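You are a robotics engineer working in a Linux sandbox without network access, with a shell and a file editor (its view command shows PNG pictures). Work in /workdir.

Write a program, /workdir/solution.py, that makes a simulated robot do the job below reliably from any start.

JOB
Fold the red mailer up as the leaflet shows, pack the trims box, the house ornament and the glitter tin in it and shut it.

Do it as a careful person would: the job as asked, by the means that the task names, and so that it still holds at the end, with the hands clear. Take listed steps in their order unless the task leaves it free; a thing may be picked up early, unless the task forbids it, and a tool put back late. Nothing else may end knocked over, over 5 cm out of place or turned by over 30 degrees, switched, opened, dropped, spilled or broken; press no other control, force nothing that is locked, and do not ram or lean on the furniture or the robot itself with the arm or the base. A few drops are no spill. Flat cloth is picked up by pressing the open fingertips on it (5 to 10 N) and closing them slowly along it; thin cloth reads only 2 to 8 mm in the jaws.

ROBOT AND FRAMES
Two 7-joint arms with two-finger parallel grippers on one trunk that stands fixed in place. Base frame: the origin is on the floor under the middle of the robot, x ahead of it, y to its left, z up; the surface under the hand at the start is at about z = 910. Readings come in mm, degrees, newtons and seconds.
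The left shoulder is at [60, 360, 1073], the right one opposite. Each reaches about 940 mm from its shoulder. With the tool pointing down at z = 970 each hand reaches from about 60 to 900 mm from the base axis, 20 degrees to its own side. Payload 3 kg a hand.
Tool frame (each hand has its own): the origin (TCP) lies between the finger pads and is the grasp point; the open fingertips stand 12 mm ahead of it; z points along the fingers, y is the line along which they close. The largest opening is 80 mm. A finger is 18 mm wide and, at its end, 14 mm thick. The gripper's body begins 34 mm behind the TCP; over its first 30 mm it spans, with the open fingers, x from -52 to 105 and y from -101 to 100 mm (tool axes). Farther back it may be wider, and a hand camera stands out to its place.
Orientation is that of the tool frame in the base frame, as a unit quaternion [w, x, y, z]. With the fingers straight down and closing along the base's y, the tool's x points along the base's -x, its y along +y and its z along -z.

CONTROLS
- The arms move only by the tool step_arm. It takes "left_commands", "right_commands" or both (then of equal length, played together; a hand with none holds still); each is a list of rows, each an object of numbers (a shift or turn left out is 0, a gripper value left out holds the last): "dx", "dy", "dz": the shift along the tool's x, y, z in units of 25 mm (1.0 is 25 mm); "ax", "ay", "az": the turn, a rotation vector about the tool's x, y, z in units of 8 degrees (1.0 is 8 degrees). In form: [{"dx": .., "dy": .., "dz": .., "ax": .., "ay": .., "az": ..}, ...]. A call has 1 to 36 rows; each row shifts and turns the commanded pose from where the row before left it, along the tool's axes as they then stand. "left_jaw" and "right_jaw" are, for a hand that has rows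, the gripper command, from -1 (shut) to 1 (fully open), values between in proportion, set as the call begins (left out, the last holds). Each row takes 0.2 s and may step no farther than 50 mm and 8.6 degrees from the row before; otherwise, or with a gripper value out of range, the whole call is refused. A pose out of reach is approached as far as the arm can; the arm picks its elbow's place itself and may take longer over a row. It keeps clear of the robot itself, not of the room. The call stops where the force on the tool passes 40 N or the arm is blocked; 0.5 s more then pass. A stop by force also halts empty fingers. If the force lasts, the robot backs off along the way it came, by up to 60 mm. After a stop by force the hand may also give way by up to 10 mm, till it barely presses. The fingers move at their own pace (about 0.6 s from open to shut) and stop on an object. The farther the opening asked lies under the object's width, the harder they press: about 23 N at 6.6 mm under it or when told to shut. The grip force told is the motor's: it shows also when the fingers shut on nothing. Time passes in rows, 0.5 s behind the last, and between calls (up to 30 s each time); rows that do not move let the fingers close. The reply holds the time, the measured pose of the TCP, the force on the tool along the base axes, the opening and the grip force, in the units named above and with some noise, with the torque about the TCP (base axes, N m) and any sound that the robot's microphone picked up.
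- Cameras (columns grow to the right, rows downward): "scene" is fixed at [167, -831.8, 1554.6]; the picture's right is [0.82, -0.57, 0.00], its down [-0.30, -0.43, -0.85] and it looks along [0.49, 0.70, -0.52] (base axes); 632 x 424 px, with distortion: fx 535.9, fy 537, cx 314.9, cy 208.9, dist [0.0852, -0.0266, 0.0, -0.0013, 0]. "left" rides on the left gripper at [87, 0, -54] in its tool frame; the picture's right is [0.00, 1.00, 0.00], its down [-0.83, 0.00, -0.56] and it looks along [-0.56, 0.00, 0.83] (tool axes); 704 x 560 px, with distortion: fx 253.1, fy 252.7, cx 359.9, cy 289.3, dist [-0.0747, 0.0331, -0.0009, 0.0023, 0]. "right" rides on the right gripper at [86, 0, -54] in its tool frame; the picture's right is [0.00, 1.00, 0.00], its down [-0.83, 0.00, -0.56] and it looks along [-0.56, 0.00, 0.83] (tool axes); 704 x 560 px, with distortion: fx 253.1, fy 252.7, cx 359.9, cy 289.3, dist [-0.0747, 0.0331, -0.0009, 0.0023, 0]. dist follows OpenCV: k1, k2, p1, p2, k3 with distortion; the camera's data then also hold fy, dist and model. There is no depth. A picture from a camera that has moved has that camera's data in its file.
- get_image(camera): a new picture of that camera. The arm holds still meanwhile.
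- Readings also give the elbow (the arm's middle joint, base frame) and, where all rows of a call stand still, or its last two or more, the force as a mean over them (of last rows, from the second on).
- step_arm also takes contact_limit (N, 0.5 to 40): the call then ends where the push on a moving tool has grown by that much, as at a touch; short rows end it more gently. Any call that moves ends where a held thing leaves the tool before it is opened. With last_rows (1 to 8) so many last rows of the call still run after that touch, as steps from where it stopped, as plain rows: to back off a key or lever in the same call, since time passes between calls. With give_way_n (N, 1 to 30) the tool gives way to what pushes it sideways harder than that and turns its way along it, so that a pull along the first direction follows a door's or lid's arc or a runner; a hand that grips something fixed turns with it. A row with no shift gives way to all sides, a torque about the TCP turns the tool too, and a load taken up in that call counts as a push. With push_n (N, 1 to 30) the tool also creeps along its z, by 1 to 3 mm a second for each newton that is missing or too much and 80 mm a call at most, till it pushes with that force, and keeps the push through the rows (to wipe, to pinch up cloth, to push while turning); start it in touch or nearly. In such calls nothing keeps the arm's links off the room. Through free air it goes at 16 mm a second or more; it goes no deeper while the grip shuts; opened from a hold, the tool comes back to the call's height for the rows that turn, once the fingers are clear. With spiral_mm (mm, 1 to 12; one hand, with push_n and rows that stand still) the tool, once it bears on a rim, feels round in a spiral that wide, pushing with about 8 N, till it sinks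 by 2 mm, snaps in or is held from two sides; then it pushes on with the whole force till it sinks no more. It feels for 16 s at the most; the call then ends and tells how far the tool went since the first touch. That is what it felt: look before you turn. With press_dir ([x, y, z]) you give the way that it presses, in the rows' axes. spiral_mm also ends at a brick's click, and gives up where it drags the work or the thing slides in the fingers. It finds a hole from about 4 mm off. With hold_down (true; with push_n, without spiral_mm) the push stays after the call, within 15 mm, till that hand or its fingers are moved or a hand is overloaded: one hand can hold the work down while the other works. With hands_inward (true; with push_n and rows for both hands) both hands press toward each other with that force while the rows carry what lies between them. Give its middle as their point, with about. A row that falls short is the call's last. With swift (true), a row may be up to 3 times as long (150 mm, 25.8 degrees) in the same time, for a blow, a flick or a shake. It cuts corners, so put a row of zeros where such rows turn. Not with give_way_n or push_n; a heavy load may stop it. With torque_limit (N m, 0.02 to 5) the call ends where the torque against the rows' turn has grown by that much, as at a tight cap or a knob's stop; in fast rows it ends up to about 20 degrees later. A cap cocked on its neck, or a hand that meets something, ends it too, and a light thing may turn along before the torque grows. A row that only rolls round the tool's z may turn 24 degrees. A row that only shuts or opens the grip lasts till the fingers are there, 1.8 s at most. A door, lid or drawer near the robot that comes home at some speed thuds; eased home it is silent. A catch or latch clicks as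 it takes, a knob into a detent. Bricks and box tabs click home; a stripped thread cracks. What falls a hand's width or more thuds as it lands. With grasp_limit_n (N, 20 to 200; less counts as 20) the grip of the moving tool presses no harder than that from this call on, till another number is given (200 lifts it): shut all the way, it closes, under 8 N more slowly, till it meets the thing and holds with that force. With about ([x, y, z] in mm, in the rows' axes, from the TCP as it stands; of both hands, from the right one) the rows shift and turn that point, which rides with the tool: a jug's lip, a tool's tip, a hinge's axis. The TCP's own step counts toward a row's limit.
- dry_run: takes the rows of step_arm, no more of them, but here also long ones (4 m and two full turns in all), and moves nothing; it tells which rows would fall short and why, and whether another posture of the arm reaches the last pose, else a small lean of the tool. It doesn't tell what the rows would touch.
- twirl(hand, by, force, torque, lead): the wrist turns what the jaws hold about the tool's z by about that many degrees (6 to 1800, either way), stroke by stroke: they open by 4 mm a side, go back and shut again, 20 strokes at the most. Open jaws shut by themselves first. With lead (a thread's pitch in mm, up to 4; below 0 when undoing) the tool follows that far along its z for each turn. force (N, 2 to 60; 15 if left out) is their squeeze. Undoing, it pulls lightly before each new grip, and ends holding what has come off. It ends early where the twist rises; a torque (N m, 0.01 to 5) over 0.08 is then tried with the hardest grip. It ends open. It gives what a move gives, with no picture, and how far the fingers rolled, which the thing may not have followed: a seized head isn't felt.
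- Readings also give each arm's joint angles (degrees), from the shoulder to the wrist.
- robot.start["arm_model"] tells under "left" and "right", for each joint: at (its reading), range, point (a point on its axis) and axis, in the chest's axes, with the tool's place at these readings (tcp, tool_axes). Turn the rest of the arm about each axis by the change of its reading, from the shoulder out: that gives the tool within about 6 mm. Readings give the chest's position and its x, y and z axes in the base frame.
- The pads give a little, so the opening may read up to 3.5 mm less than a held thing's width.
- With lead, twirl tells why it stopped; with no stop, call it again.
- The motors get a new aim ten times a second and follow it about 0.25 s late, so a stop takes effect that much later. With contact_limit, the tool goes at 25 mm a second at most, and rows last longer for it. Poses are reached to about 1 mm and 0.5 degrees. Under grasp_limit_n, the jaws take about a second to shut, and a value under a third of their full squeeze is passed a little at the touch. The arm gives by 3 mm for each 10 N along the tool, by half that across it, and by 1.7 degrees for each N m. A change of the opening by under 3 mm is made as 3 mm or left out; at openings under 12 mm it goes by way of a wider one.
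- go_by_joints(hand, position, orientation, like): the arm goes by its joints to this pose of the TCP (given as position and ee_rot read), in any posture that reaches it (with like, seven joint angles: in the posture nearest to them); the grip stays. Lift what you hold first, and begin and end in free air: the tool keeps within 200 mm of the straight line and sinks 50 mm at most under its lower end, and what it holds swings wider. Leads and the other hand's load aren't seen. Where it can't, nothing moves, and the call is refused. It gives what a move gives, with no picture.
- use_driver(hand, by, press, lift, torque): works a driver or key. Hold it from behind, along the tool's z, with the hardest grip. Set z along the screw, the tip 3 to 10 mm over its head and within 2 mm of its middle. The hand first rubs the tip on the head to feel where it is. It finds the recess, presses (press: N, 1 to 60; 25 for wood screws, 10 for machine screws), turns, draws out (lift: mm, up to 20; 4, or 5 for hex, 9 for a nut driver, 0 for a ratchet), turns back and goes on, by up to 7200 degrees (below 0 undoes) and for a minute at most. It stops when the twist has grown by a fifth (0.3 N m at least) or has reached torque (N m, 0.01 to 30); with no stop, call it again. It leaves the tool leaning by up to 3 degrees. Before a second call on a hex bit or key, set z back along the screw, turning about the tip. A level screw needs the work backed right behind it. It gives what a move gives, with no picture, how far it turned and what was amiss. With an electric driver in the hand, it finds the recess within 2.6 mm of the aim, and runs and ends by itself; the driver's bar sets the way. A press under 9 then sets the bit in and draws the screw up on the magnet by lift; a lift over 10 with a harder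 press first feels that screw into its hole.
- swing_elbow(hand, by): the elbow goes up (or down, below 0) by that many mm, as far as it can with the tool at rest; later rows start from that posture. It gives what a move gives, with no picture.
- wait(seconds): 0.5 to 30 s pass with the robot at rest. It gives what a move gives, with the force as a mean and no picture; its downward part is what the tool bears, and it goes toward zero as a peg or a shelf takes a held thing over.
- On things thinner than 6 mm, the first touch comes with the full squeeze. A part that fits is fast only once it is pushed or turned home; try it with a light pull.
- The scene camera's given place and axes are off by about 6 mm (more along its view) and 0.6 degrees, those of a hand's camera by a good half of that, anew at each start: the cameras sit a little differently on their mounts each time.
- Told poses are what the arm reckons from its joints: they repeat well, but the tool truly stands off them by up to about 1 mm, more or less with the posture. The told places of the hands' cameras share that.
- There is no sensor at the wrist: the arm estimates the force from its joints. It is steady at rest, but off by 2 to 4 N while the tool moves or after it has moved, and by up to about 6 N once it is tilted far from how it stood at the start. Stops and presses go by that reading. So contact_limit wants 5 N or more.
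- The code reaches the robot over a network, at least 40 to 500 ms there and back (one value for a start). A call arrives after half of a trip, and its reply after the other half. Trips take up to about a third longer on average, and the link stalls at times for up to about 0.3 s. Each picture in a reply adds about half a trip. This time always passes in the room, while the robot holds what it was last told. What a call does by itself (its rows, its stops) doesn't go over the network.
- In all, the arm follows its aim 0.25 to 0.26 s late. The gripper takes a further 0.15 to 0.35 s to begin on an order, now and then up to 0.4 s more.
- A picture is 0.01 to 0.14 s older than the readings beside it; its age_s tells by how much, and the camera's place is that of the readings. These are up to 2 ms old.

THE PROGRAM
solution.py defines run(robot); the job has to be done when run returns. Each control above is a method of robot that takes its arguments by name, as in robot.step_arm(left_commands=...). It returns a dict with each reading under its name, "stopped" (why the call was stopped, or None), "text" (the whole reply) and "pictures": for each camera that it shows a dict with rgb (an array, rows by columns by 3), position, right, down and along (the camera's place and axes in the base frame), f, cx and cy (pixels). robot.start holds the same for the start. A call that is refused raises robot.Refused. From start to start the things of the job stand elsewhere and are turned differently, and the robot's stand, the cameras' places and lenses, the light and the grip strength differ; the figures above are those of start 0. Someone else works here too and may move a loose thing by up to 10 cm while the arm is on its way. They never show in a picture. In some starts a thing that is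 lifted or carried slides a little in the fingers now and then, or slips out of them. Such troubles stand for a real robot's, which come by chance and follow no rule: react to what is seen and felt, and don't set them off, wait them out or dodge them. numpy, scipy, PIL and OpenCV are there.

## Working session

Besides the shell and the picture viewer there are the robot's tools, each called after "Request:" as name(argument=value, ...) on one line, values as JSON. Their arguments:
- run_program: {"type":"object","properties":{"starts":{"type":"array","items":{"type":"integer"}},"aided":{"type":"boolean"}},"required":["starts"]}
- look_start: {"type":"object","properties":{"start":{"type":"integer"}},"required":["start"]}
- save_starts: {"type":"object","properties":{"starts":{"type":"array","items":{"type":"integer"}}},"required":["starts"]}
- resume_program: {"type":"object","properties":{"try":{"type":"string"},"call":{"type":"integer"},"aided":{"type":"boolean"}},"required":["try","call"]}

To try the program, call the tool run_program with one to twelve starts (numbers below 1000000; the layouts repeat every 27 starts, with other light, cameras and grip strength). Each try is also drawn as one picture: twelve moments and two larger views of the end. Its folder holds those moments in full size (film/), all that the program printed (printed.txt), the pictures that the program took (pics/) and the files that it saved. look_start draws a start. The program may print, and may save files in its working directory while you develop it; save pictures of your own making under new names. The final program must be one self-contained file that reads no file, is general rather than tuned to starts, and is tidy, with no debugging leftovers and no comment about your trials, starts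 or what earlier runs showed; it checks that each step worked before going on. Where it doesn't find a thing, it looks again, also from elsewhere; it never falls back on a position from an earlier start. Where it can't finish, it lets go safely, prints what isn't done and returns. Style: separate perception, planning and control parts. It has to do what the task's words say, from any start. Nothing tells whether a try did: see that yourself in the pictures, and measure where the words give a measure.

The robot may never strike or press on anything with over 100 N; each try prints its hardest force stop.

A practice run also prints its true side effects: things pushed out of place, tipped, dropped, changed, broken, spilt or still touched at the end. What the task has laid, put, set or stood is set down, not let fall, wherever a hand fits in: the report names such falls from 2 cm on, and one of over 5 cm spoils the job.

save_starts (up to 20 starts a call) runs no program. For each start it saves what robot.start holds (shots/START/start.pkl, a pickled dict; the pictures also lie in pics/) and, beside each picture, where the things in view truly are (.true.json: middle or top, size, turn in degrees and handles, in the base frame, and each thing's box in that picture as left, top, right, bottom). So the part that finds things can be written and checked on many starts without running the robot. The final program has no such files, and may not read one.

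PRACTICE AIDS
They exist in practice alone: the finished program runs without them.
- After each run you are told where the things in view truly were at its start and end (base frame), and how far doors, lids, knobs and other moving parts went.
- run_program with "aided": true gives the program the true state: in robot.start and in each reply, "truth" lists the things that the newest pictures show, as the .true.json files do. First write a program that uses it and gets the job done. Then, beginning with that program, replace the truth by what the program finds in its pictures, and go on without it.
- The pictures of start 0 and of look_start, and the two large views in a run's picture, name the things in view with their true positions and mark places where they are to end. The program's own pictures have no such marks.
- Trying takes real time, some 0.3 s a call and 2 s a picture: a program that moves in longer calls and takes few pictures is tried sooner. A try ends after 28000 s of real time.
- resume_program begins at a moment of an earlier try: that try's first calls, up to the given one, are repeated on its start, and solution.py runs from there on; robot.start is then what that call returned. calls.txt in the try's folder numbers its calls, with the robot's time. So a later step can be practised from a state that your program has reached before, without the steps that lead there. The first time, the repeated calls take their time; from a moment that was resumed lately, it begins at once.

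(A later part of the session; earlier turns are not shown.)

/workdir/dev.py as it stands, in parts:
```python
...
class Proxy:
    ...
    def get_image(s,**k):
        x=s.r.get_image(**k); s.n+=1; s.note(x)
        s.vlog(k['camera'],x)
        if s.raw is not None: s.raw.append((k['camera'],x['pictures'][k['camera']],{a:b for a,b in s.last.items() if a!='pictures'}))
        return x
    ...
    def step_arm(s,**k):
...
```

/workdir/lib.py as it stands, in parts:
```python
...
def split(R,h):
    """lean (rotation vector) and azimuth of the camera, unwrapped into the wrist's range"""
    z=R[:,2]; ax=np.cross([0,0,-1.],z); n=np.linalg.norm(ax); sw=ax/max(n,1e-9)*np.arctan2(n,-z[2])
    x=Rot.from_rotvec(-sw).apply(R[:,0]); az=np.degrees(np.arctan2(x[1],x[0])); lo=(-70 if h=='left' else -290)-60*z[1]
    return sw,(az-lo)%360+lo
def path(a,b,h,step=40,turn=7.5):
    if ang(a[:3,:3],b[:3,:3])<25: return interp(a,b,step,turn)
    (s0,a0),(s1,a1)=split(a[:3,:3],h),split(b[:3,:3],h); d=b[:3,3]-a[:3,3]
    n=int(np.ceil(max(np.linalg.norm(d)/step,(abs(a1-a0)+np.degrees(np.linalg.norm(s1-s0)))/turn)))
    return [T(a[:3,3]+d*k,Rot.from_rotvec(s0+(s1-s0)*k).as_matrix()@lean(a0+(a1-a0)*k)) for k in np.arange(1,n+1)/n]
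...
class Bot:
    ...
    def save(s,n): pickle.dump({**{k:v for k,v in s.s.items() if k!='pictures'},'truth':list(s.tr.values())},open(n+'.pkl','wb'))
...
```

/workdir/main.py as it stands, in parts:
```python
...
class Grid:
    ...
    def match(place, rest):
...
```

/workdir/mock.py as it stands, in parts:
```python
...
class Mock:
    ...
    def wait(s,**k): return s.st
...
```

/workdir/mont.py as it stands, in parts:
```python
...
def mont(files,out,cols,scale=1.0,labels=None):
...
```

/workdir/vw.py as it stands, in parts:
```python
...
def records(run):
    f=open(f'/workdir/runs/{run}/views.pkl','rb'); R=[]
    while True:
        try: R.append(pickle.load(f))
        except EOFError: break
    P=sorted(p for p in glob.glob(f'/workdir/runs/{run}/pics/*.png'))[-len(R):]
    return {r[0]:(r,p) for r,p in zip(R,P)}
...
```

```bash
cd /workdir; grep -n "== \|DRY\|stopped" runs/133_start82/log.txt | sed -n 10,22p | cut -c1-150; awk '/== 11/{f=1} f' runs/133_start82/log.txt | head -32 | cut -c1-210
```

```text
314:== 9 pack the house ornament call 451 t=762
339:== 10 pack the glitter tin call 482 t=813
361:== 11 fold the lid's wings call 510 t=856
395:== TROUBLE #542 the mailer isn't seen as it should be
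406:== TROUBLE #555 the mailer isn't seen as it should be
417:== TROUBLE #568 the mailer isn't seen as it should be
428:== TROUBLE #581 the mailer isn't seen as it should be
439:== TROUBLE #594 the mailer isn't seen as it should be
450:== TROUBLE #607 the mailer isn't seen as it should be
461:== TROUBLE #620 the mailer isn't seen as it should be
462:== FAILED fold the lid's wings
== 11 fold the lid's wings call 510 t=856
  .#512 t=863 hold_front>approach:1697 r p[ 501 -196 1095] F[-1 -1  0] w36.0 g0  | [  5 -15  14 131   4  63 -77]
  .#514 t=866 hold_front>approach:1699 r p[ 517    4 1034] F[ 0 -2 -2] w36.0 g0  | [ 14   9  25 114  -5  58 -53]
 #515 check hold_front>check_place:1731 0.73 [-1.2  1.   0.1]
  .#517 t=869 fold_wing>hold_front:1746 r p[516   4 962] F[-2  0  1] w36.0 g0  | [ 15  14  24 118  -8  48 -51]
  .#518 t=871 hold_front>shut_on_card:1738 r p[516   4 963] F[-2 -1  1] w2.4 g44  | [ 15  14  24 119  -8  48 -50]
  .#520 t=874 fold_wing>approach:1697 l p[ 465  283 1095] F[ 2  1 -1] w79.9 g0  | [ 21 -28 -16 144  12  60   6]
  .#522 t=877 fold_wing>approach:1699 l p[ 632  233 1032] F[3 1 0] w79.9 g0  | [ 25   7 -17 117  25  54  -2]
  .#524 t=885 fold_wings>fold_wing:2388 l p[ 618  154 1035] F[0 2 1] w79.9 g1 llw=172 l=-7 | [ 41   3 -13 137  52  -4 -27]
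  .#526 t=889 fold_wings>fold_wing:2388 l p[ 557  236 1051] F[3 1 0] w79.9 g0 llw=92 | [ 32 -14 -19 145  17  24   0]
  .#527 MOVED red mailer [567  50 912 -86] -> [580  51 912 -85   0] since 526
  #527 INBOX house ornament [55.2  0.2  1. ]
  #527 INBOX glitter tin [-0.4 -5.  -0. ]
  .#527 t=891 fold_wing>let_go:1759 r p[516   4 963] F[-1 -2  0] w30.3 g0 llw=92 | [ 15  14  24 118  -8  48 -50]
  .#529 MOVED red mailer [580  51 912 -85] -> [528  14 991 -95  48] since 527
  .#529 MOVED trims box [577 107 922 -87] -> [548  62 968 -95  48] since 527
  .#529 MOVED house ornament [585  -4 922 -84] -> [ 543  -32 1007 -104   48] since 527
  .#529 MOVED glitter tin [575  51 922  65] -> [555  11 980  48  48] since 527
  .#529 mailer tilt 48
  .#529 t=893 fold_wing>let_go:1760 r p[ 515    3 1073] F[-1 -2 -3] w30.3 g0 l=-1 | [ 14   6  26 111  -3  63 -54]
  .#531 MOVED red mailer [528  14 991 -95] -> [503   1 965 -44  90] since 529
  .#531 MOVED trims box [548  62 968 -95] -> [467  54 953 -44  90] since 529
  .#531 MOVED house ornament [ 543  -32 1007 -104] -> [578 -13 922  -1 180] since 529
  .#531 MOVED glitter tin [555  11 980  48] -> [504  18 938 142  92] since 529
  .#531 mailer tilt 90
  .#531 t=897 look>retire:1707 r p[ 469 -118 1146] F[-1 -2 -1] w30.3 g0 llw=92 | [ 10 -31  18 147  39  34 -48]
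  .#533 mailer tilt 90
  .#533 t=901 look>retire:1707 l p[ 445  201 1145] F[ 2  1 -1] w79.9 g0 llw=92 | [ 35 -43 -15 158   2  31 -21]
 #535 fold_wing>look 0.16 [538  29 -50] err [35.2 28.4 -6.4] lw=92-1
  .#537 mailer tilt 90
  .#537 t=907 look>retire:1707 r p[ 447  -89 1190] F[-1  0  0] w30.3 g0 llw=92 | [ -6 -37  37 137  22  50  -1]
  .#539 mailer tilt 90
```

```bash
cd /workdir && cat > t31.py <<'E'
"""when did bystanders move: from the truth beside the pictures"""
import sys,vw,numpy as np
for run in sys.argv[1:]:
    R=vw.records(run); seen=[]
    for n,(r,p) in R.items():
        for t in r[6] or []:
            if any(k in t['name'] for k in ('tree','tablet','gable','window','holder','leaflet')):
                c=np.array(t['centre']); key=t['name']
                if not any(s[0]==key and np.linalg.norm(s[1]-c)<2.5 for s in seen):
                    seen.append((key,c))
                    if n>22: print(run,n,key,c.round(),round(t['yaw']),t.get('tilt'))
E
python t31.py 133_start7{2,3,4,5,6,7,8,9} 133_start8{0,1,2,3}; grep -n "== " runs/133_start73/log.txt runs/133_start77/log.txt | cut -c1-100
```

```text
133_start72 404 leaflet [ 928. -193. 1043.] -91 0
133_start72 434 snowy tree [ 618. -310.  957.] -90 0
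133_start72 464 wall holder [ 487. -335.  919.] -135 0
133_start73 25 snowy tree [ 565. -307.  957.] -90 0
133_start73 25 snowy tree [ 618. -360.  957.] -90 0
133_start73 67 dishwasher tablet [549. 437. 917.] -101 0
133_start73 85 dishwasher tablet [546. 437. 917.] -106 0
133_start73 460 leaflet [ 935. -348. 1043.] -83 0
133_start74 25 snowy tree [ 618. -360.  957.] -90 0
133_start74 39 wall holder [ 487. -385.  919.] -135 0
133_start74 420 leaflet [ 943. -275. 1043.] -93 0
133_start75 473 snowy tree [ 668. -360.  957.] -90 0
133_start75 473 leaflet [ 993. -406. 1043.] -93 0
133_start76 25 leaflet [ 924. -413. 1043.] -87 0
133_start76 25 snowy tree [ 618. -460.  957.] -90 0
133_start76 39 wall holder [ 487. -485.  919.] -135 0
133_start77 25 snowy tree [ 618. -310.  957.] -90 0
133_start77 25 wall holder [ 487. -335.  919.] -135 0
133_start77 39 snowy tree [ 565. -257.  957.] -90 0
133_start77 39 leaflet [ 966. -224. 1043.] -90 0
133_start77 419 snowy tree [ 553. -207.  935.] -138 71
133_start78 25 snowy tree [ 615. -257.  957.] -90 0
133_start78 25 snowy tree [ 668. -310.  957.] -90 0
133_start78 39 wall holder [ 537. -335.  919.] -135 0
133_start78 39 leaflet [ 990. -239. 1043.] -93 0
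133_start79 39 leaflet [ 964. -275. 1043.] -90 0
133_start79 39 snowy tree [ 618. -310.  957.] -90 0
133_start80 25 snowy tree [ 568. -410.  957.] -90 0
133_start80 25 wall holder [ 437. -435.  919.] -135 0
133_start80 484 leaflet [ 915. -378. 1043.] -91 0
133_start81 25 snowy tree [ 568. -360.  957.] -90 0
133_start81 39 leaflet [ 886. -391. 1043.] -92 0
133_start82 41 snowy tree [ 615. -407.  957.] -90 0
133_start82 55 snowy tree [ 668. -460.  957.] -90 0
133_start82 397 leaflet [1009. -437. 1043.] -90 0
133_start82 422 blue window gable [ 581. -529.  975.] -135 0
133_start82 422 wall holder [ 537. -485.  919.] -135 0
133_start83 25 wall holder [ 487. -335.  919.] -135 0
133_start83 25 snowy tree [ 618. -310.  957.] -90 0
133_start83 57 leaflet [ 954. -330. 1043.] -91 0
runs/133_start73/log.txt:1:== 0 find the mailer and the things call 0 t=0
runs/133_start73/log.txt:8:== 1 lay the blank out call 19 t=22
runs/133_start73/log.txt:47:== 2 raise the front wall call 79 t=113
runs/133_start73/log.txt:75:== 3 raise the back wall call 121 t=180
runs/133_start73/log.txt:121:== 4 fold the left ears in call 186 t=293
runs/133_start73/log.txt:162:== 5 fold the right ears in call 247 t=366
runs/133_start73/log.txt:192:== 6 roll the right wall in call 293 t=422
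runs/133_start73/log.txt:281:== 7 roll the left wall in call 393 t=560
runs/133_start73/log.txt:326:== 8 pack the trims box call 455 t=653
runs/133_start73/log.txt:374:== 9 pack the house ornament call 516 t=738
runs/133_start73/log.txt:398:== 10 pack the glitter tin call 546 t=779
runs/133_start73/log.txt:420:== 11 fold the lid's wings call 574 t=816
runs/133_start73/log.txt:464:== 12 fold the tuck flap call 641 t=910
runs/133_start73/log.txt:487:== 13 shut the lid call 673 t=960
runs/133_start73/log.txt:507:== END call 703 t=1015
runs/133_start77/log.txt:1:== 0 find the mailer and the things call 0 t=0
runs/133_start77/log.txt:8:== 1 lay the blank out call 19 t=28
runs/133_start77/log.txt:50:== 2 raise the front wall call 78 t=148
runs/133_start77/log.txt:77:== 3 raise the back wall call 119 t=226
runs/133_start77/log.txt:122:== 4 fold the left ears in call 184 t=359
runs/133_start77/log.txt:164:== 5 fold the right ears in call 246 t=453
runs/133_start77/log.txt:195:== 6 roll the right wall in call 293 t=526
runs/133_start77/log.txt:239:== 7 roll the left wall in call 349 t=626
runs/133_start77/log.txt:286:== 8 pack the trims box call 413 t=746
runs/133_start77/log.txt:313:== 9 pack the house ornament call 445 t=801
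runs/133_start77/log.txt:339:== 10 pack the glitter tin call 477 t=860
runs/133_start77/log.txt:363:== 11 fold the lid's wings call 507 t=914
runs/133_start77/log.txt:392:== 12 fold the tuck flap call 557 t=1006
runs/133_start77/log.txt:415:== 13 shut the lid call 589 t=1067
runs/133_start77/log.txt:435:== END call 619 t=1130
```

```bash
cd /workdir && cat > solution.py <<'E'
import sys; sys.path.insert(0,'/workdir')
import numpy as np
def show(tag,x):
    T={t['name']:t for t in x.get('truth') or []}; m=T.get('red mailer')
    print(tag,'%.1f'%x['t'],m and (np.round(m['centre'],1),round(m['yaw'],1),m.get('tilt')),[(k[11:],round(t['now'])) for k,t in T.items() if k[11:] in('lid','left lid wing')],x['right_gripper_width'],x['right_force'],x['left_force'])
def run(robot):
    show('start',robot.start)
    show('pic',{**robot.start,**robot.get_image(camera='right')}); robot.get_image(camera='scene'); robot.get_image(camera='left')
    for w in (8,12,16,22,30,30,40,50,50):
        show('jaw %d'%w,robot.step_arm(right_commands=[{}]*2,right_jaw=w/40-1))
E
```

```text
(no output)
```

Request:
resume_program(try="133_start82", call=526, aided=true)

```text
start 82: the program ran to its end; ended at 904 s after 12 calls; force stops 0; side effects: none; picture: runs/134_start82/film.png
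truly, at the start (base frame, mm): red mailer middle [615.0, 42.0, 911.0], turned -70.0 degrees; trims box middle [830.0, -233.0, 919.0], turned 9.0 degrees; red mailer inside top [619.0, 43.0, 913.0], turned -70.0 degrees; house ornament middle [814.0, -134.0, 919.0], turned -63.0 degrees; glitter tin middle [602.0, -238.0, 919.0], turned 59.0 degrees; red mailer left wall top middle [556.0, 201.0, 911.0], turned to 0.0 degrees (shut 90.0, open 0.0); red mailer left inner wall middle [543.0, 236.0, 911.0], turned to 0.0 degrees (shut 90.0, open 0.0); red mailer left outer wall middle [569.0, 166.0, 911.0], turned to -0.0 degrees (shut 90.0, open 0.0); red mailer left front ear middle [493.0, 123.0, 911.0], turned to -0.0 degrees (shut 90.0, open 0.0); window wall middle [492.0, -440.0, 949.0], turned -135.0 degrees; red mailer left back ear middle [655.0, 183.0, 911.0], turned to 0.0 degrees (shut 90.0, open 0.0); dishwasher tablet middle [670.0, 310.0, 917.0], turned -66.0 degrees; window wall middle [522.0, -470.0, 949.0], turned -135.0 degrees; red door gable middle [552.0, -500.0, 975.0], turned -135.0 degrees; snowy tree middle [615.0, -407.0, 957.0], turned -90.0 degrees; red mailer front wall middle [533.0, 11.0, 911.0], turned to -0.0 degrees (shut 90.0, open 0.0)
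truly, at the end (base frame, mm): red mailer middle [576.0, 51.0, 911.0], turned -85.0 degrees; trims box middle [573.0, 106.0, 922.0], turned -87.0 degrees; red mailer inside top [580.0, 51.0, 913.0], turned -85.0 degrees; house ornament middle [580.0, -4.0, 922.0], turned -84.0 degrees; glitter tin middle [570.0, 51.0, 922.0], turned 65.0 degrees; red mailer front wall middle [522.0, 47.0, 945.0], turned to 91.0 degrees (shut 90.0, open 0.0); red mailer right inner wall middle [583.0, -40.0, 946.0], turned to 89.0 degrees (shut 90.0, open 0.0); red mailer right wall top middle [583.0, -44.0, 979.0], turned to 90.4 degrees (shut 90.0, open 0.0); red mailer right outer wall middle [584.0, -47.0, 946.0], turned to 89.6 degrees (shut 90.0, open 0.0); red mailer left lid wing middle [599.0, 139.0, 1032.0], turned to 92.7 degrees (shut 90.0, open 0.0); red mailer right back ear middle [614.0, -41.0, 944.0], turned to 89.5 degrees (shut 90.0, open 0.0); red mailer left wall top middle [568.0, 146.0, 979.0], turned to 90.7 degrees (shut 90.0, open 0.0); red mailer back wall middle [630.0, 55.0, 946.0], turned to 89.5 degrees (shut 90.0, open 0.0); red mailer left outer wall middle [568.0, 149.0, 946.0], turned to 89.6 degrees (shut 90.0, open 0.0); red mailer left inner wall middle [568.0, 142.0, 946.0], turned to 88.6 degrees (shut 90.0, open 0.0); red mailer lid middle [631.0, 56.0, 1032.0], turned to -0.6 degrees (shut 90.0, open 0.0)
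truly, parts that move: red mailer left wall top turns from 90 (shut) to 0 (open) degrees: 0 at the start, 0 to 99.3 on the way, 90.7 at the end; red mailer left inner wall turns from 90 (shut) to 0 (open) degrees: 0 at the start, 0 to 98.9 on the way, 88.6 at the end; red mailer left outer wall turns from 90 (shut) to 0 (open) degrees: -0 at the start, -0 to 90.4 on the way, 89.6 at the end; red mailer left front ear turns from 90 (shut) to 0 (open) degrees: -0 at the start, -27.9 to 125.3 on the way, 89.5 at the end; red mailer left back ear turns from 90 (shut) to 0 (open) degrees: 0 at the start, -25.4 to 133.5 on the way, 89.5 at the end; red mailer front wall turns from 90 (shut) to 0 (open) degrees: -0 at the start, -0 to 147.4 on the way, 91 at the end; red mailer right outer wall turns from 90 (shut) to 0 (open) degrees: -0 at the start, -0.7 to 90.4 on the way, 89.6 at the end; red mailer right front ear turns from 90 (shut) to 0 (open) degrees: -0 at the start, -27.9 to 122.6 on the way, 89.5 at the end
start 889.1 (array([567.,  50., 912.]), -86.0, 0) [('left lid wing', 93), ('lid', -1)] 2.4 [-0.7, -3.0, 0.7] [3.1, 1.0, -0.1]
pic 889.1 (array([567.,  50., 912.]), -86.0, 0) [('left lid wing', 93), ('lid', -1)] 2.4 [-0.7, -3.0, 0.7] [3.1, 1.0, -0.1]
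jaw 8 892.0 (array([569.,  50., 912.]), -85.0, 0) [('left lid wing', 93), ('lid', -1)] 8.5 [-1.0, -2.5, 0.6] [2.8, 1.3, -0.5]
jaw 12 893.8 (array([571.,  51., 912.]), -85.0, 0) [('left lid wing', 93), ('lid', -1)] 11.6 [-1.5, -2.7, 0.6] [2.8, 1.3, -0.5]
jaw 16 895.4 (array([572.,  51., 912.]), -85.0, 0) [('left lid wing', 93), ('lid', -1)] 15.6 [-1.5, -2.5, 0.5] [2.8, 1.3, -0.5]
jaw 22 896.9 (array([576.,  51., 911.]), -85.0, 0) [('left lid wing', 93)] 22.4 [-1.0, -2.5, 0.8] [2.8, 1.3, -0.6]
jaw 30 898.5 (array([576.,  51., 911.]), -85.0, 0) [('left lid wing', 93)] 30.6 [-1.2, -2.5, 0.7] [2.8, 1.3, -0.5]
jaw 30 899.7 (array([576.,  51., 911.]), -85.0, 0) [('left lid wing', 93)] 30.6 [-1.2, -2.6, 0.7] [2.8, 1.3, -0.4]
jaw 40 901.3 (array([576.,  51., 911.]), -85.0, 0) [('left lid wing', 93)] 40.5 [-1.2, -2.6, 0.7] [2.8, 1.3, -0.5]
jaw 50 902.9 (array([576.,  51., 911.]), -85.0, 0) [('left lid wing', 93)] 50.7 [-1.2, -2.7, 0.7] [2.8, 1.3, -0.5]
jaw 50 904.1 (array([576.,  51., 911.]), -85.0, 0) [('left lid wing', 93)] 50.7 [-1.3, -2.6, 0.8] [2.8, 1.4, -0.4]
```

```bash
cd /workdir && ls runs/134_start82/pics | tail -8; cat mont.py; grep -n "def wing_press" -A12 src/p4_poses.py; cat t28.py; python - <<'E'
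import mont,glob
P=sorted(glob.glob('/workdir/runs/134_start82/pics/*.png'))[-3:]
print(P)
from PIL import Image
I=[Image.open(p).convert('RGB') for p in P]
W=Image.new('RGB',(704*2+632,560))
x=0
for i in I: W.paste(i,(x,0)); x+=i.width
W.save('/workdir/m1.png')
E
```

```text
582_right.json
582_right.png
583_scene.json
583_scene.png
584_left.json
584_left.png
import sys,cv2,numpy as np
def mont(files,out,cols,scale=1.0,labels=None):
    ims=[cv2.imread(f) if isinstance(f,str) else f for f in files]
    h=max(i.shape[0] for i in ims); w=max(i.shape[1] for i in ims)
    rows=(len(ims)+cols-1)//cols
    M=np.zeros((rows*h,cols*w,3),np.uint8)
    for k,i in enumerate(ims):
        i=i.copy()
        if labels: cv2.putText(i,str(labels[k]),(5,25),0,0.8,(0,255,255),2)
        M[(k//cols)*h:(k//cols)*h+i.shape[0],(k%cols)*w:(k%cols)*w+i.shape[1]]=i
    M=cv2.resize(M,None,fx=scale,fy=scale,interpolation=cv2.INTER_AREA if scale<1 else cv2.INTER_CUBIC)
    cv2.imwrite(out,M)
127:def wing_press(angle):
128-    """The tip of one open finger on the outside of the wing of the upright lid."""
129-    wing = folded(("back", np.interp(angle, (60, 120), (89.5, 87.5))),
130-                  ("lid", np.interp(angle, (0, 15, 60, 110, 170), (0, 4, 2, -3, -9))), ("wing", angle))
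131-    axes = downward(-90, np.interp(angle, (0, 140), (0, 40)), -18)
132-    tip = np.array(corners((-HALF_FINGER, HALF_FINGER), (OPEN / 2, OPEN / 2 + FINGER), (TIP,)))
133-    stand_off = (apply(axes, tip - tip.mean(0)) @ wing[:3, 2]).max()
134-    point = apply(wing, (WING_U + np.interp(angle, (0, 90), (42, 36)), LID_V + 56, -stand_off))
135-    return placed(point, axes, tip.mean(0))
136-
137-
138-def tuck_pinch(lid, angle):
139-    """The tuck flap between the fingers, which come from the front rather than from straight above."""
from main import *
np.set_printoptions(precision=1,suppress=True,linewidth=200)
st={**World(0.).state,**rolled_side('left'),**rolled_side('right'),'front':89.5,'back':89.5,'left wing':91,'right wing':91,'tuck':55,'lid':0}
def clear(pose,opening,st=st):
    pts=np.vstack([apply(pose,wire_points(p,41)) for p in hand_parts(opening)]); out={}
    for name,P,pl in zip(PANELS,panel_poses(st),RIMS.planes):
        q=apply(inverse(P),pts); d2=np.maximum((q[:,:2]@pl[:,:2].T+pl[:,2]).max(1),0); dz=np.maximum(np.abs(q[:,2]-1.5)-1.5,0)
        out[name]=np.hypot(d2,dz).min()
    body=apply(pose,hand_parts(opening)[0]); out['low']=body[:,2].min()-21
    return out
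def drag(u,v,pitch,roll): return placed((u,v,21),downward(-90,pitch,roll),(HALF_FINGER,np.sign(roll)*(OPEN/2+FINGER),TIP))
if __name__=='__main__':
  for pitch,roll,v in itertools.product((15,20),(22,27,32),(-10,-14,-18)):
    w={}
    for u in (36,53):
        p=drag(u,v,pitch,roll)
        way=[p,shift(0,-2,15)@p,shift(0,-4,30)@p,shift(0,-7,45)@p,shift(0,-18,75)@p,shift(0,-30,110)@p]
        for q in way:
            for k,d in clear(q,80).items(): w[k]=min(w.get(k,99),d)
    print(pitch,roll,v,p[:3,3],{k:round(float(d),1) for k,d in w.items() if d<14})
['/workdir/runs/134_start82/pics/582_right.png', '/workdir/runs/134_start82/pics/583_scene.png', '/workdir/runs/134_start82/pics/584_left.png']
```

View /workdir/m1.png

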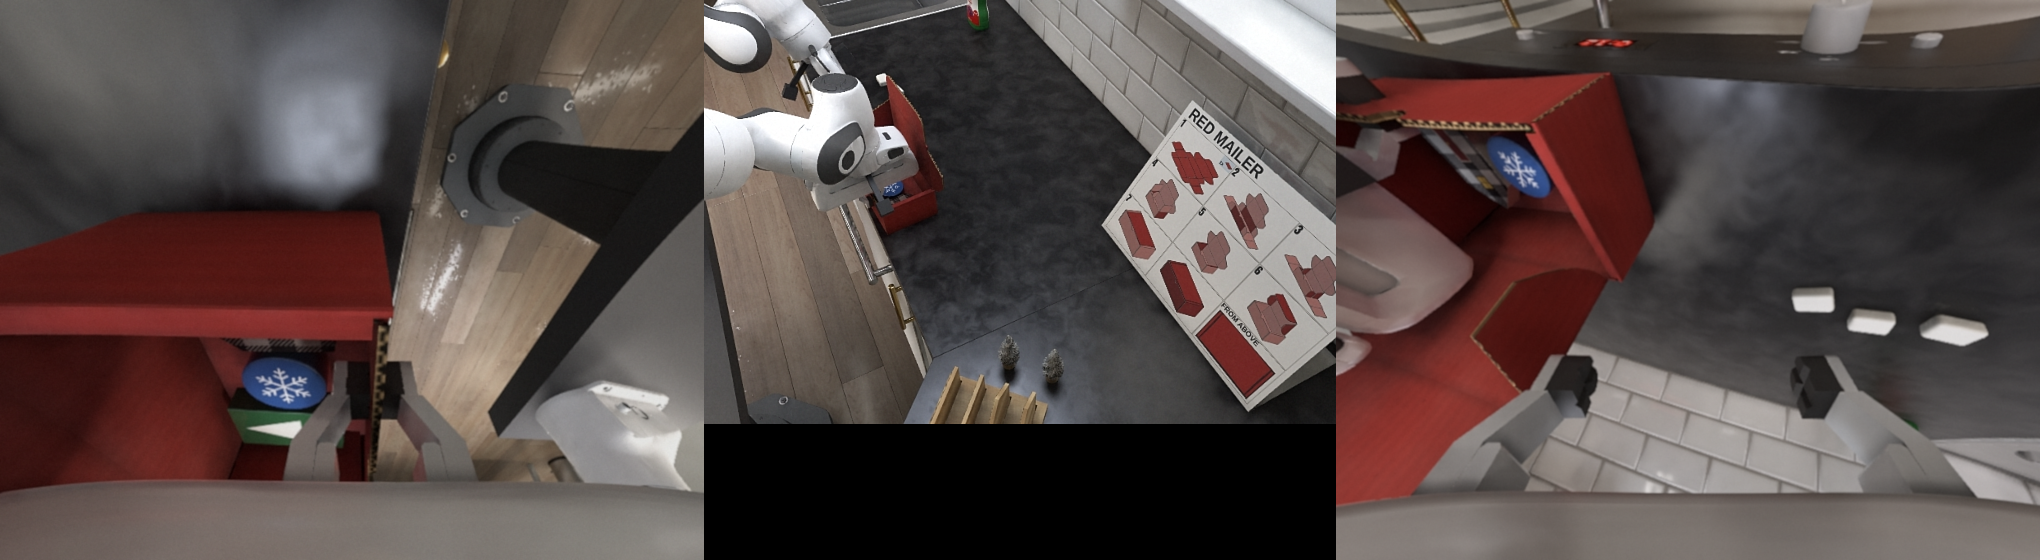

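```bash
cd /workdir && cat > solution.py <<'E'
import sys; sys.path.insert(0,'/workdir')
import numpy as np
def show(tag,x):
    T={t['name']:t for t in x.get('truth') or []}; m=T.get('red mailer')
    print(tag,'%.1f'%x['t'],m and (np.round(m['centre'],1),round(m['yaw'],1),m.get('tilt')),[(k[11:],round(t['now'],1)) for k,t in T.items() if k[11:] in('lid','left lid wing','front wall','tuck flap','back wall')],x['right_gripper_width'],x['right_force'],x['right_finger_force'])
def run(robot):
    show('start',robot.start)
    show('jaw',robot.step_arm(right_commands=[{}]*3,right_jaw=30/40-1))
    robot.get_image(camera='right'); robot.get_image(camera='left')
    for k in range(4):
        show('up',robot.step_arm(right_commands=[{'dz':-0.3}]*1))
    robot.get_image(camera='right')
E
```

```text
(no output)
```

Request:
resume_program(try="133_start82", call=526, aided=true)

```text
start 82: the program ran to its end; ended at 896 s after 8 calls; force stops 0; side effects: mailer front is still touched; picture: runs/135_start82/film.png
truly, at the start (base frame, mm): red mailer middle [615.0, 42.0, 911.0], turned -70.0 degrees; trims box middle [830.0, -233.0, 919.0], turned 9.0 degrees; red mailer inside top [619.0, 43.0, 913.0], turned -70.0 degrees; house ornament middle [814.0, -134.0, 919.0], turned -63.0 degrees; glitter tin middle [602.0, -238.0, 919.0], turned 59.0 degrees; red mailer left wall top middle [556.0, 201.0, 911.0], turned to 0.0 degrees (shut 90.0, open 0.0); red mailer left inner wall middle [543.0, 236.0, 911.0], turned to 0.0 degrees (shut 90.0, open 0.0); red mailer left outer wall middle [569.0, 166.0, 911.0], turned to -0.0 degrees (shut 90.0, open 0.0); red mailer left front ear middle [493.0, 123.0, 911.0], turned to -0.0 degrees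 (shut 90.0, open 0.0); window wall middle [492.0, -440.0, 949.0], turned -135.0 degrees; red mailer left back ear middle [655.0, 183.0, 911.0], turned to 0.0 degrees (shut 90.0, open 0.0); dishwasher tablet middle [670.0, 310.0, 917.0], turned -66.0 degrees; window wall middle [522.0, -470.0, 949.0], turned -135.0 degrees; red door gable middle [552.0, -500.0, 975.0], turned -135.0 degrees; snowy tree middle [615.0, -407.0, 957.0], turned -90.0 degrees; red mailer front wall middle [533.0, 11.0, 911.0], turned to -0.0 degrees (shut 90.0, open 0.0)
truly, at the end (base frame, mm): red mailer middle [559.0, 50.0, 929.0], turned -86.0 degrees; trims box middle [560.0, 105.0, 938.0], turned -87.0 degrees; red mailer inside top [563.0, 50.0, 929.0], turned -86.0 degrees; house ornament middle [568.0, -5.0, 938.0], turned -84.0 degrees; glitter tin middle [559.0, 50.0, 940.0], turned 66.0 degrees; red mailer front wall middle [519.0, 47.0, 978.0], turned to 90.8 degrees (shut 90.0, open 0.0); red mailer right front ear middle [548.0, -47.0, 969.0], turned to 89.5 degrees (shut 90.0, open 0.0); red mailer right inner wall middle [577.0, -41.0, 961.0], turned to 89.0 degrees (shut 90.0, open 0.0); red mailer right wall top middle [588.0, -44.0, 993.0], turned to 90.4 degrees (shut 90.0, open 0.0); red mailer right outer wall middle [577.0, -48.0, 961.0], turned to 89.6 degrees (shut 90.0, open 0.0); red mailer left wall top middle [573.0, 146.0, 993.0], turned to 90.8 degrees (shut 90.0, open 0.0); red mailer right back ear middle [605.0, -42.0, 950.0], turned to 89.5 degrees (shut 90.0, open 0.0); red mailer left lid wing middle [619.0, 140.0, 1033.0], turned to 92.7 degrees (shut 90.0, open 0.0); red mailer left outer wall middle [562.0, 149.0, 961.0], turned to 89.6 degrees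 (shut 90.0, open 0.0); red mailer back wall middle [621.0, 55.0, 944.0], turned to 89.4 degrees (shut 90.0, open 0.0); red mailer left inner wall middle [563.0, 142.0, 961.0], turned to 88.6 degrees (shut 90.0, open 0.0)
truly, parts that move: red mailer left wall top turns from 90 (shut) to 0 (open) degrees: 0 at the start, 0 to 90.8 on the way, 90.8 at the end; red mailer left inner wall turns from 90 (shut) to 0 (open) degrees: 0 at the start, 0 to 88.6 on the way, 88.6 at the end; red mailer left outer wall turns from 90 (shut) to 0 (open) degrees: -0 at the start, -0 to 89.6 on the way, 89.6 at the end; red mailer left front ear turns from 90 (shut) to 0 (open) degrees: -0 at the start, -0 to -0 on the way, -0 at the end; red mailer left back ear turns from 90 (shut) to 0 (open) degrees: 0 at the start, 0 to 89.5 on the way, 89.5 at the end; red mailer front wall turns from 90 (shut) to 0 (open) degrees: -0 at the start, -0 to 90.9 on the way, 90.8 at the end; red mailer right front ear turns from 90 (shut) to 0 (open) degrees: 89.5 at the start, 89.5 to 89.5 on the way, 89.5 at the end; red mailer right inner wall turns from 90 (shut) to 0 (open) degrees: 88.9 at the start, 88.9 to 89 on the way, 89 at the end
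start 889.1 (array([567.,  50., 912.]), -86.0, 0) [('front wall', 90.1), ('left lid wing', 92.8), ('back wall', 89.1), ('lid', -1.4)] 2.4 [-0.7, -3.0, 0.7] 43.9
jaw 890.9 (array([580.,  51., 912.]), -85.0, 0) [('front wall', 90.9), ('left lid wing', 92.7), ('back wall', 89.4)] 30.3 [-0.9, -1.7, 0.2] 0.2
up 892.8 (array([576.,  51., 915.]), -85.0, 4) [('front wall', 90.9), ('left lid wing', 92.7), ('back wall', 89.4)] 30.3 [-1.6, -1.6, -1.7] 0.0
up 893.7 (array([571.,  51., 920.]), -85.0, 9) [('front wall', 90.8), ('left lid wing', 92.7), ('back wall', 89.4)] 30.3 [-1.8, -1.6, -0.9] 0.1
up 894.7 (array([565.,  50., 924.]), -85.0, 13) [('front wall', 90.8), ('left lid wing', 92.7), ('back wall', 89.4)] 30.3 [-2.5, -1.3, -0.3] 0.1
up 895.8 (array([559.,  50., 928.]), -85.0, 18) [('front wall', 90.8), ('left lid wing', 92.7), ('back wall', 89.4)] 30.3 [-1.9, -0.8, 0.2] 0.6
```

```bash
cd /workdir && python - <<'E'
import mont,glob
P=sorted(glob.glob('/workdir/runs/135_start82/pics/*.png'))[-3:]
mont.mont(P,'m1.png',3,0.9)
E
```

```text
(no output)
```

View /workdir/m1.png

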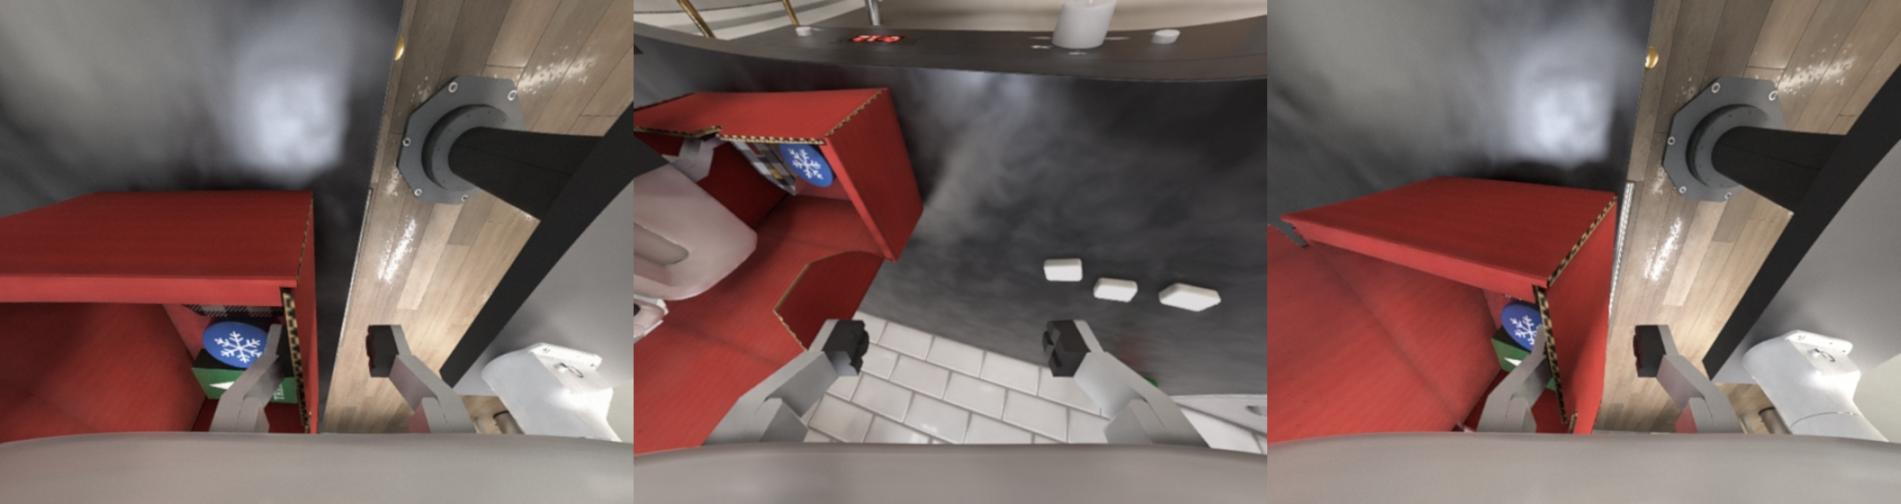

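```bash
cd /workdir && cat > solution.py <<'E'
import sys; sys.path.insert(0,'/workdir')
import numpy as np
def show(tag,x):
    T={t['name']:t for t in x.get('truth') or []}; m=T.get('red mailer')
    print(tag,'%.1f'%x['t'],m and (np.round(m['centre'],1),round(m['yaw'],1),m.get('tilt')),[round(t['now'],1) for k,t in T.items() if k[11:] in('front wall',)],x['right_gripper_width'],x['right_position'],x['right_force'])
def run(robot):
    show('jaw',robot.step_arm(right_commands=[{}]*3,right_jaw=30/40-1))
    show('wait',robot.wait(seconds=3))
    show('dip',robot.step_arm(right_commands=[{'dz':0.16}]))
    show('wider',robot.step_arm(right_commands=[{}]*2,right_jaw=40/40-1))
    show('dip',robot.step_arm(right_commands=[{'dz':0.16}]))
    show('wider',robot.step_arm(right_commands=[{}]*2,right_jaw=50/40-1))
    show('wider',robot.step_arm(right_commands=[{}]*2,right_jaw=60/40-1))
    for k in range(2):
        show('up',robot.step_arm(right_commands=[{'dz':-0.5}]*1))
E
```

```text
(no output)
```

Request:
resume_program(try="133_start82", call=526, aided=true)

```text
start 82: the program ran to its end; ended at 904 s after 9 calls; force stops 0; side effects: none; picture: runs/136_start82/film.png
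truly, at the start (base frame, mm): red mailer middle [615.0, 42.0, 911.0], turned -70.0 degrees; trims box middle [830.0, -233.0, 919.0], turned 9.0 degrees; red mailer inside top [619.0, 43.0, 913.0], turned -70.0 degrees; house ornament middle [814.0, -134.0, 919.0], turned -63.0 degrees; glitter tin middle [602.0, -238.0, 919.0], turned 59.0 degrees; red mailer left wall top middle [556.0, 201.0, 911.0], turned to 0.0 degrees (shut 90.0, open 0.0); red mailer left inner wall middle [543.0, 236.0, 911.0], turned to 0.0 degrees (shut 90.0, open 0.0); red mailer left outer wall middle [569.0, 166.0, 911.0], turned to -0.0 degrees (shut 90.0, open 0.0); red mailer left front ear middle [493.0, 123.0, 911.0], turned to -0.0 degrees (shut 90.0, open 0.0); window wall middle [492.0, -440.0, 949.0], turned -135.0 degrees; red mailer left back ear middle [655.0, 183.0, 911.0], turned to 0.0 degrees (shut 90.0, open 0.0); dishwasher tablet middle [670.0, 310.0, 917.0], turned -66.0 degrees; window wall middle [522.0, -470.0, 949.0], turned -135.0 degrees; red door gable middle [552.0, -500.0, 975.0], turned -135.0 degrees; snowy tree middle [615.0, -407.0, 957.0], turned -90.0 degrees; red mailer front wall middle [533.0, 11.0, 911.0], turned to -0.0 degrees (shut 90.0, open 0.0)
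truly, at the end (base frame, mm): red mailer middle [585.0, 52.0, 911.0], turned -85.0 degrees; trims box middle [580.0, 107.0, 922.0], turned -87.0 degrees; red mailer inside top [589.0, 52.0, 913.0], turned -85.0 degrees; house ornament middle [588.0, -3.0, 922.0], turned -84.0 degrees; glitter tin middle [578.0, 51.0, 922.0], turned 65.0 degrees; red mailer front wall middle [531.0, 47.0, 945.0], turned to 91.0 degrees (shut 90.0, open 0.0); red mailer right wall top middle [592.0, -43.0, 979.0], turned to 90.4 degrees (shut 90.0, open 0.0); red mailer right inner wall middle [592.0, -39.0, 946.0], turned to 89.0 degrees (shut 90.0, open 0.0); red mailer right outer wall middle [593.0, -46.0, 946.0], turned to 89.6 degrees (shut 90.0, open 0.0); red mailer left lid wing middle [608.0, 140.0, 1032.0], turned to 92.7 degrees (shut 90.0, open 0.0); red mailer left wall top middle [577.0, 147.0, 979.0], turned to 90.7 degrees (shut 90.0, open 0.0); red mailer right back ear middle [623.0, -41.0, 944.0], turned to 89.5 degrees (shut 90.0, open 0.0); red mailer back wall middle [639.0, 56.0, 946.0], turned to 89.5 degrees (shut 90.0, open 0.0); red mailer left outer wall middle [576.0, 150.0, 946.0], turned to 89.6 degrees (shut 90.0, open 0.0); red mailer left inner wall middle [577.0, 143.0, 946.0], turned to 88.7 degrees (shut 90.0, open 0.0); red mailer lid middle [640.0, 56.0, 1032.0], turned to -0.6 degrees (shut 90.0, open 0.0)
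truly, parts that move: red mailer left wall top turns from 90 (shut) to 0 (open) degrees: 0 at the start, 0 to 90.8 on the way, 90.7 at the end; red mailer left inner wall turns from 90 (shut) to 0 (open) degrees: 0 at the start, 0 to 88.7 on the way, 88.7 at the end; red mailer left outer wall turns from 90 (shut) to 0 (open) degrees: -0 at the start, -0 to 89.6 on the way, 89.6 at the end; red mailer left front ear turns from 90 (shut) to 0 (open) degrees: -0 at the start, -0 to 89.5 on the way, 89.5 at the end; red mailer left back ear turns from 90 (shut) to 0 (open) degrees: 0 at the start, 0 to 0 on the way, 0 at the end; red mailer front wall turns from 90 (shut) to 0 (open) degrees: -0 at the start, -0 to 91.1 on the way, 91 at the end; red mailer right front ear turns from 90 (shut) to 0 (open) degrees: 89.5 at the start, 89.5 to 89.5 on the way, 89.5 at the end; red mailer right inner wall turns from 90 (shut) to 0 (open) degrees: 88.9 at the start, 88.9 to 89 on the way, 89 at the end
jaw 890.9 (array([580.,  51., 912.]), -85.0, 0) [90.9] 30.3 [516.1, 4.0, 962.9] [-0.9, -1.7, 0.2]
wait 894.7 (array([580.,  51., 912.]), -85.0, 0) [90.9] 30.3 [516.2, 3.9, 962.8] [-1.0, -1.9, 0.0]
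dip 895.7 (array([580.,  51., 911.]), -85.0, 0) [90.9] 30.3 [516.4, 4.0, 962.5] [-2.3, -3.1, 6.0]
wider 897.7 (array([585.,  52., 911.]), -85.0, 0) [91.1] 40.5 [516.5, 3.9, 962.5] [-0.1, -2.1, -0.1]
dip 898.7 (array([585.,  52., 911.]), -85.0, 0) [91.0] 40.1 [516.8, 3.8, 955.4] [-0.5, -2.2, -0.2]
wider 900.4 (array([585.,  52., 911.]), -85.0, 0) [91.0] 50.3 [516.8, 3.7, 955.3] [-0.4, -2.0, 0.1]
wider 901.9 (array([585.,  52., 911.]), -85.0, 0) [91.0] 60.2 [516.8, 3.7, 955.3] [-0.4, -2.1, 0.0]
up 902.9 (array([585.,  52., 911.]), -85.0, 0) [91.0] 60.2 [516.5, 3.7, 967.8] [0.8, -0.6, -2.1]
up 903.9 (array([585.,  52., 911.]), -85.0, 0) [91.0] 60.2 [516.2, 3.5, 980.1] [0.6, 0.5, -2.3]
```

```bash
cd /workdir && cat > t32.py <<'E'
import glob,re,collections
C=collections.Counter(); n=0
for f in sorted(glob.glob('runs/*/log.txt')):
    if int(f.split('/')[1].split('_')[0])<85: continue
    L=open(f).read().splitlines(); 
    for i,l in enumerate(L):
        if re.match(r'  \.#\d+ t=\d+ \w+>let_go',l): n+=0.5
        m=re.match(r'  \.#(\d+) MOVED red mailer (.*) since (\d+)',l)
        if m and int(m[1])-int(m[3])<=2:
            nxt=next((x for x in L[i:i+9] if x.startswith('  .#%s t='%m[1])),'')
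            w=re.search(r't=\d+ (\S+):',nxt); w=w[1] if w else '?'
            C[w]+=1
            if 'let_go' in w or 'retire' in w: print(f[5:-8],m[1],w,m[2],nxt.split('|')[0][-60:])
print(n,C)
E
python t32.py | cut -c1-200; grep -n "FRONT_HEIGHT\|\"front\"" src/p1_model.py
```

```text
096_start16 520 fold_wing>let_go [515  53 912 -91] -> [528  53 911 -91   0] g>let_go:1514 l p[462  96 964] F[0 0 1] w30.4 rlw=92 llw=91 
098_start8 599 fold_wing>let_go [573  99 912 -90] -> [586  99 911 -90   0] 3 fold_wing>let_go:1545 r p[520  57 963] F[ 1 -1  0] w30.4  
100_start11 599 fold_wing>let_go [562  99 912 -90] -> [575  98 911 -90   0] old_wing>let_go:1545 l p[508 142 963] F[ 0  0 -1] w30.2 g0  
109_start38 630 fold_wing>let_go [565 100 912 -89] -> [577 100 911 -90   0] go:1616 l p[511 141 963] F[ 1 -1  1] w30.5 g0 rlw=91 llw=91 
109_start38 651 look>retire [560 101 911 -90] -> [563  89 911 -93   0] 1573 r p[ 450  -60 1144] F[ 0  1 -1] w29.7 g0 rlw=77 llw=91 
119_start50 373 lock_side>let_go [559 196 913 -90] -> [561 196 926 -90  15]    99 1009] F[0 0 0] w29.4 g0 rwt=86 tf=8 riw=93 l=27 bw=86 
129_start61 532 fold_wing>let_go [568 102 912 -89] -> [580 103 911 -89   0] 5 fold_wing>let_go:1750 r p[514  59 963] F[0 0 2] w29.5 g0  
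133_start72 522 fold_wing>let_go [560  98 912 -91] -> [573  98 912 -90   0] old_wing>let_go:1759 r p[505  58 963] F[ 1 -1 -1] w30.4 g0  
133_start72 524 fold_wing>let_go [573  98 912 -90] -> [520  56 917 -77   6] g>let_go:1760 r p[ 503   57 1074] F[ 2  1 -1] w29.6 g0 l=-2 
133_start80 523 fold_wing>let_go [516  69 912 -83] -> [529  71 912 -83   0] old_wing>let_go:1759 r p[467  20 963] F[-2  3  0] w30.4 g0  
133_start80 525 fold_wing>let_go [529  71 912 -83] -> [470  27 919 -74   8] g>let_go:1760 r p[ 465   20 1074] F[-1  3  1] w29.8 g0 l=-2 
133_start82 527 fold_wing>let_go [567  50 912 -86] -> [580  51 912 -85   0] ng>let_go:1759 r p[516   4 963] F[-1 -2  0] w30.3 g0 llw=92 
133_start82 529 fold_wing>let_go [580  51 912 -85] -> [528  14 991 -95  48] g>let_go:1760 r p[ 515    3 1073] F[-1 -2 -3] w30.3 g0 l=-1 
133_start82 531 look>retire [528  14 991 -95] -> [503   1 965 -44  90] retire:1707 r p[ 469 -118 1146] F[-1 -2 -1] w30.3 g0 llw=92 
1120.0 Counter({'crease_back_wall>lift_by_wing': 240, 'roll_second_side>raise_side': 158, 'roll_first_side>raise_side': 156, 'lay_out>slide': 115, 'raise_back_wall>crease_back_wall': 53, 'fold_ears>be
114:FRONT_HEIGHT = 67.3
124:        "front": ("base", "x", FRONT_V, -1, strip(EAR_U, FRONT_V - FRONT_HEIGHT, FRONT_V)),
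132:        "front ear": ("front", EAR_U, [(u, -v) for u, v in ear]),
```

```bash
cd /workdir && cat > solution.py <<'E'
import sys; sys.path.insert(0,'/workdir')
import numpy as np
def show(tag,x):
    T={t['name']:t for t in x.get('truth') or []}; m=T.get('red mailer')
    print(tag,'%.1f'%x['t'],m and (np.round(m['centre'],1),round(m['yaw'],1),m.get('tilt')),[round(t['now'],1) for k,t in T.items() if k[11:] in('front wall',)],x['right_gripper_width'],x['right_position'],x['right_force'])
def run(robot):
    show('jaw',robot.step_arm(right_commands=[{}]*3,right_jaw=16/40-1))
    show('dip',robot.step_arm(right_commands=[{'dz':0.2}]*2+[{}]*2))
    show('wider',robot.step_arm(right_commands=[{}]*3,right_jaw=34/40-1))
    for k in range(2):
        show('up',robot.step_arm(right_commands=[{'dz':-0.6}]*1))
E
```

```text
(no output)
```

Request:
resume_program(try="133_start82", call=526, aided=true)

```text
start 82: the program ran to its end; ended at 897 s after 5 calls; force stops 0; side effects: none; picture: runs/137_start82/film.png
truly, at the start (base frame, mm): red mailer middle [615.0, 42.0, 911.0], turned -70.0 degrees; trims box middle [830.0, -233.0, 919.0], turned 9.0 degrees; red mailer inside top [619.0, 43.0, 913.0], turned -70.0 degrees; house ornament middle [814.0, -134.0, 919.0], turned -63.0 degrees; glitter tin middle [602.0, -238.0, 919.0], turned 59.0 degrees; red mailer left wall top middle [556.0, 201.0, 911.0], turned to 0.0 degrees (shut 90.0, open 0.0); red mailer left inner wall middle [543.0, 236.0, 911.0], turned to 0.0 degrees (shut 90.0, open 0.0); red mailer left outer wall middle [569.0, 166.0, 911.0], turned to -0.0 degrees (shut 90.0, open 0.0); red mailer left front ear middle [493.0, 123.0, 911.0], turned to -0.0 degrees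 (shut 90.0, open 0.0); window wall middle [492.0, -440.0, 949.0], turned -135.0 degrees; red mailer left back ear middle [655.0, 183.0, 911.0], turned to 0.0 degrees (shut 90.0, open 0.0); dishwasher tablet middle [670.0, 310.0, 917.0], turned -66.0 degrees; window wall middle [522.0, -470.0, 949.0], turned -135.0 degrees; red door gable middle [552.0, -500.0, 975.0], turned -135.0 degrees; snowy tree middle [615.0, -407.0, 957.0], turned -90.0 degrees; red mailer front wall middle [533.0, 11.0, 911.0], turned to -0.0 degrees (shut 90.0, open 0.0)
truly, at the end (base frame, mm): red mailer middle [581.0, 51.0, 911.0], turned -86.0 degrees; trims box middle [578.0, 107.0, 922.0], turned -87.0 degrees; red mailer inside top [585.0, 52.0, 913.0], turned -86.0 degrees; house ornament middle [586.0, -4.0, 922.0], turned -84.0 degrees; glitter tin middle [576.0, 51.0, 922.0], turned 65.0 degrees; red mailer front wall middle [528.0, 47.0, 945.0], turned to 91.0 degrees (shut 90.0, open 0.0); red mailer right wall top middle [589.0, -44.0, 979.0], turned to 90.4 degrees (shut 90.0, open 0.0); red mailer right inner wall middle [588.0, -40.0, 946.0], turned to 89.0 degrees (shut 90.0, open 0.0); red mailer right outer wall middle [589.0, -47.0, 946.0], turned to 89.6 degrees (shut 90.0, open 0.0); red mailer left lid wing middle [605.0, 139.0, 1032.0], turned to 92.7 degrees (shut 90.0, open 0.0); red mailer left wall top middle [574.0, 146.0, 979.0], turned to 90.8 degrees (shut 90.0, open 0.0); red mailer right back ear middle [619.0, -41.0, 944.0], turned to 89.5 degrees (shut 90.0, open 0.0); red mailer back wall middle [635.0, 55.0, 946.0], turned to 89.5 degrees (shut 90.0, open 0.0); red mailer left outer wall middle [574.0, 149.0, 946.0], turned to 89.6 degrees (shut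 90.0, open 0.0); red mailer lid middle [637.0, 56.0, 1032.0], turned to -0.7 degrees (shut 90.0, open 0.0); red mailer left inner wall middle [574.0, 142.0, 946.0], turned to 88.6 degrees (shut 90.0, open 0.0)
truly, parts that move: red mailer left wall top turns from 90 (shut) to 0 (open) degrees: 0 at the start, 0 to 90.8 on the way, 90.8 at the end; red mailer left inner wall turns from 90 (shut) to 0 (open) degrees: 0 at the start, 0 to 88.6 on the way, 88.6 at the end; red mailer left outer wall turns from 90 (shut) to 0 (open) degrees: -0 at the start, -0 to 89.6 on the way, 89.6 at the end; red mailer left front ear turns from 90 (shut) to 0 (open) degrees: -0 at the start, -0 to -0 on the way, -0 at the end; red mailer left back ear turns from 90 (shut) to 0 (open) degrees: 0 at the start, 0 to 0 on the way, 0 at the end; red mailer front wall turns from 90 (shut) to 0 (open) degrees: -0 at the start, -0 to 91.1 on the way, 91 at the end; red mailer right front ear turns from 90 (shut) to 0 (open) degrees: 89.5 at the start, 89.5 to 89.5 on the way, 89.5 at the end; red mailer right inner wall turns from 90 (shut) to 0 (open) degrees: 88.9 at the start, 88.9 to 89 on the way, 89 at the end
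jaw 890.9 (array([573.,  51., 912.]), -85.0, 0) [90.6] 16.3 [516.2, 4.0, 962.9] [-0.6, -1.6, 0.6]
dip 892.5 (array([573.,  51., 911.]), -85.0, 0) [91.1] 15.6 [516.9, 3.8, 962.7] [-5.0, -4.8, 17.1]
wider 894.8 (array([582.,  51., 911.]), -85.0, 0) [91.1] 34.3 [517.0, 3.5, 962.7] [-1.4, -1.0, -0.7]
up 895.9 (array([581.,  51., 911.]), -86.0, 0) [91.0] 34.3 [516.3, 4.0, 967.9] [-1.1, -0.9, -0.2]
up 896.9 (array([581.,  51., 911.]), -86.0, 0) [91.0] 34.3 [516.3, 4.0, 983.8] [-0.8, -1.8, 0.0]
```

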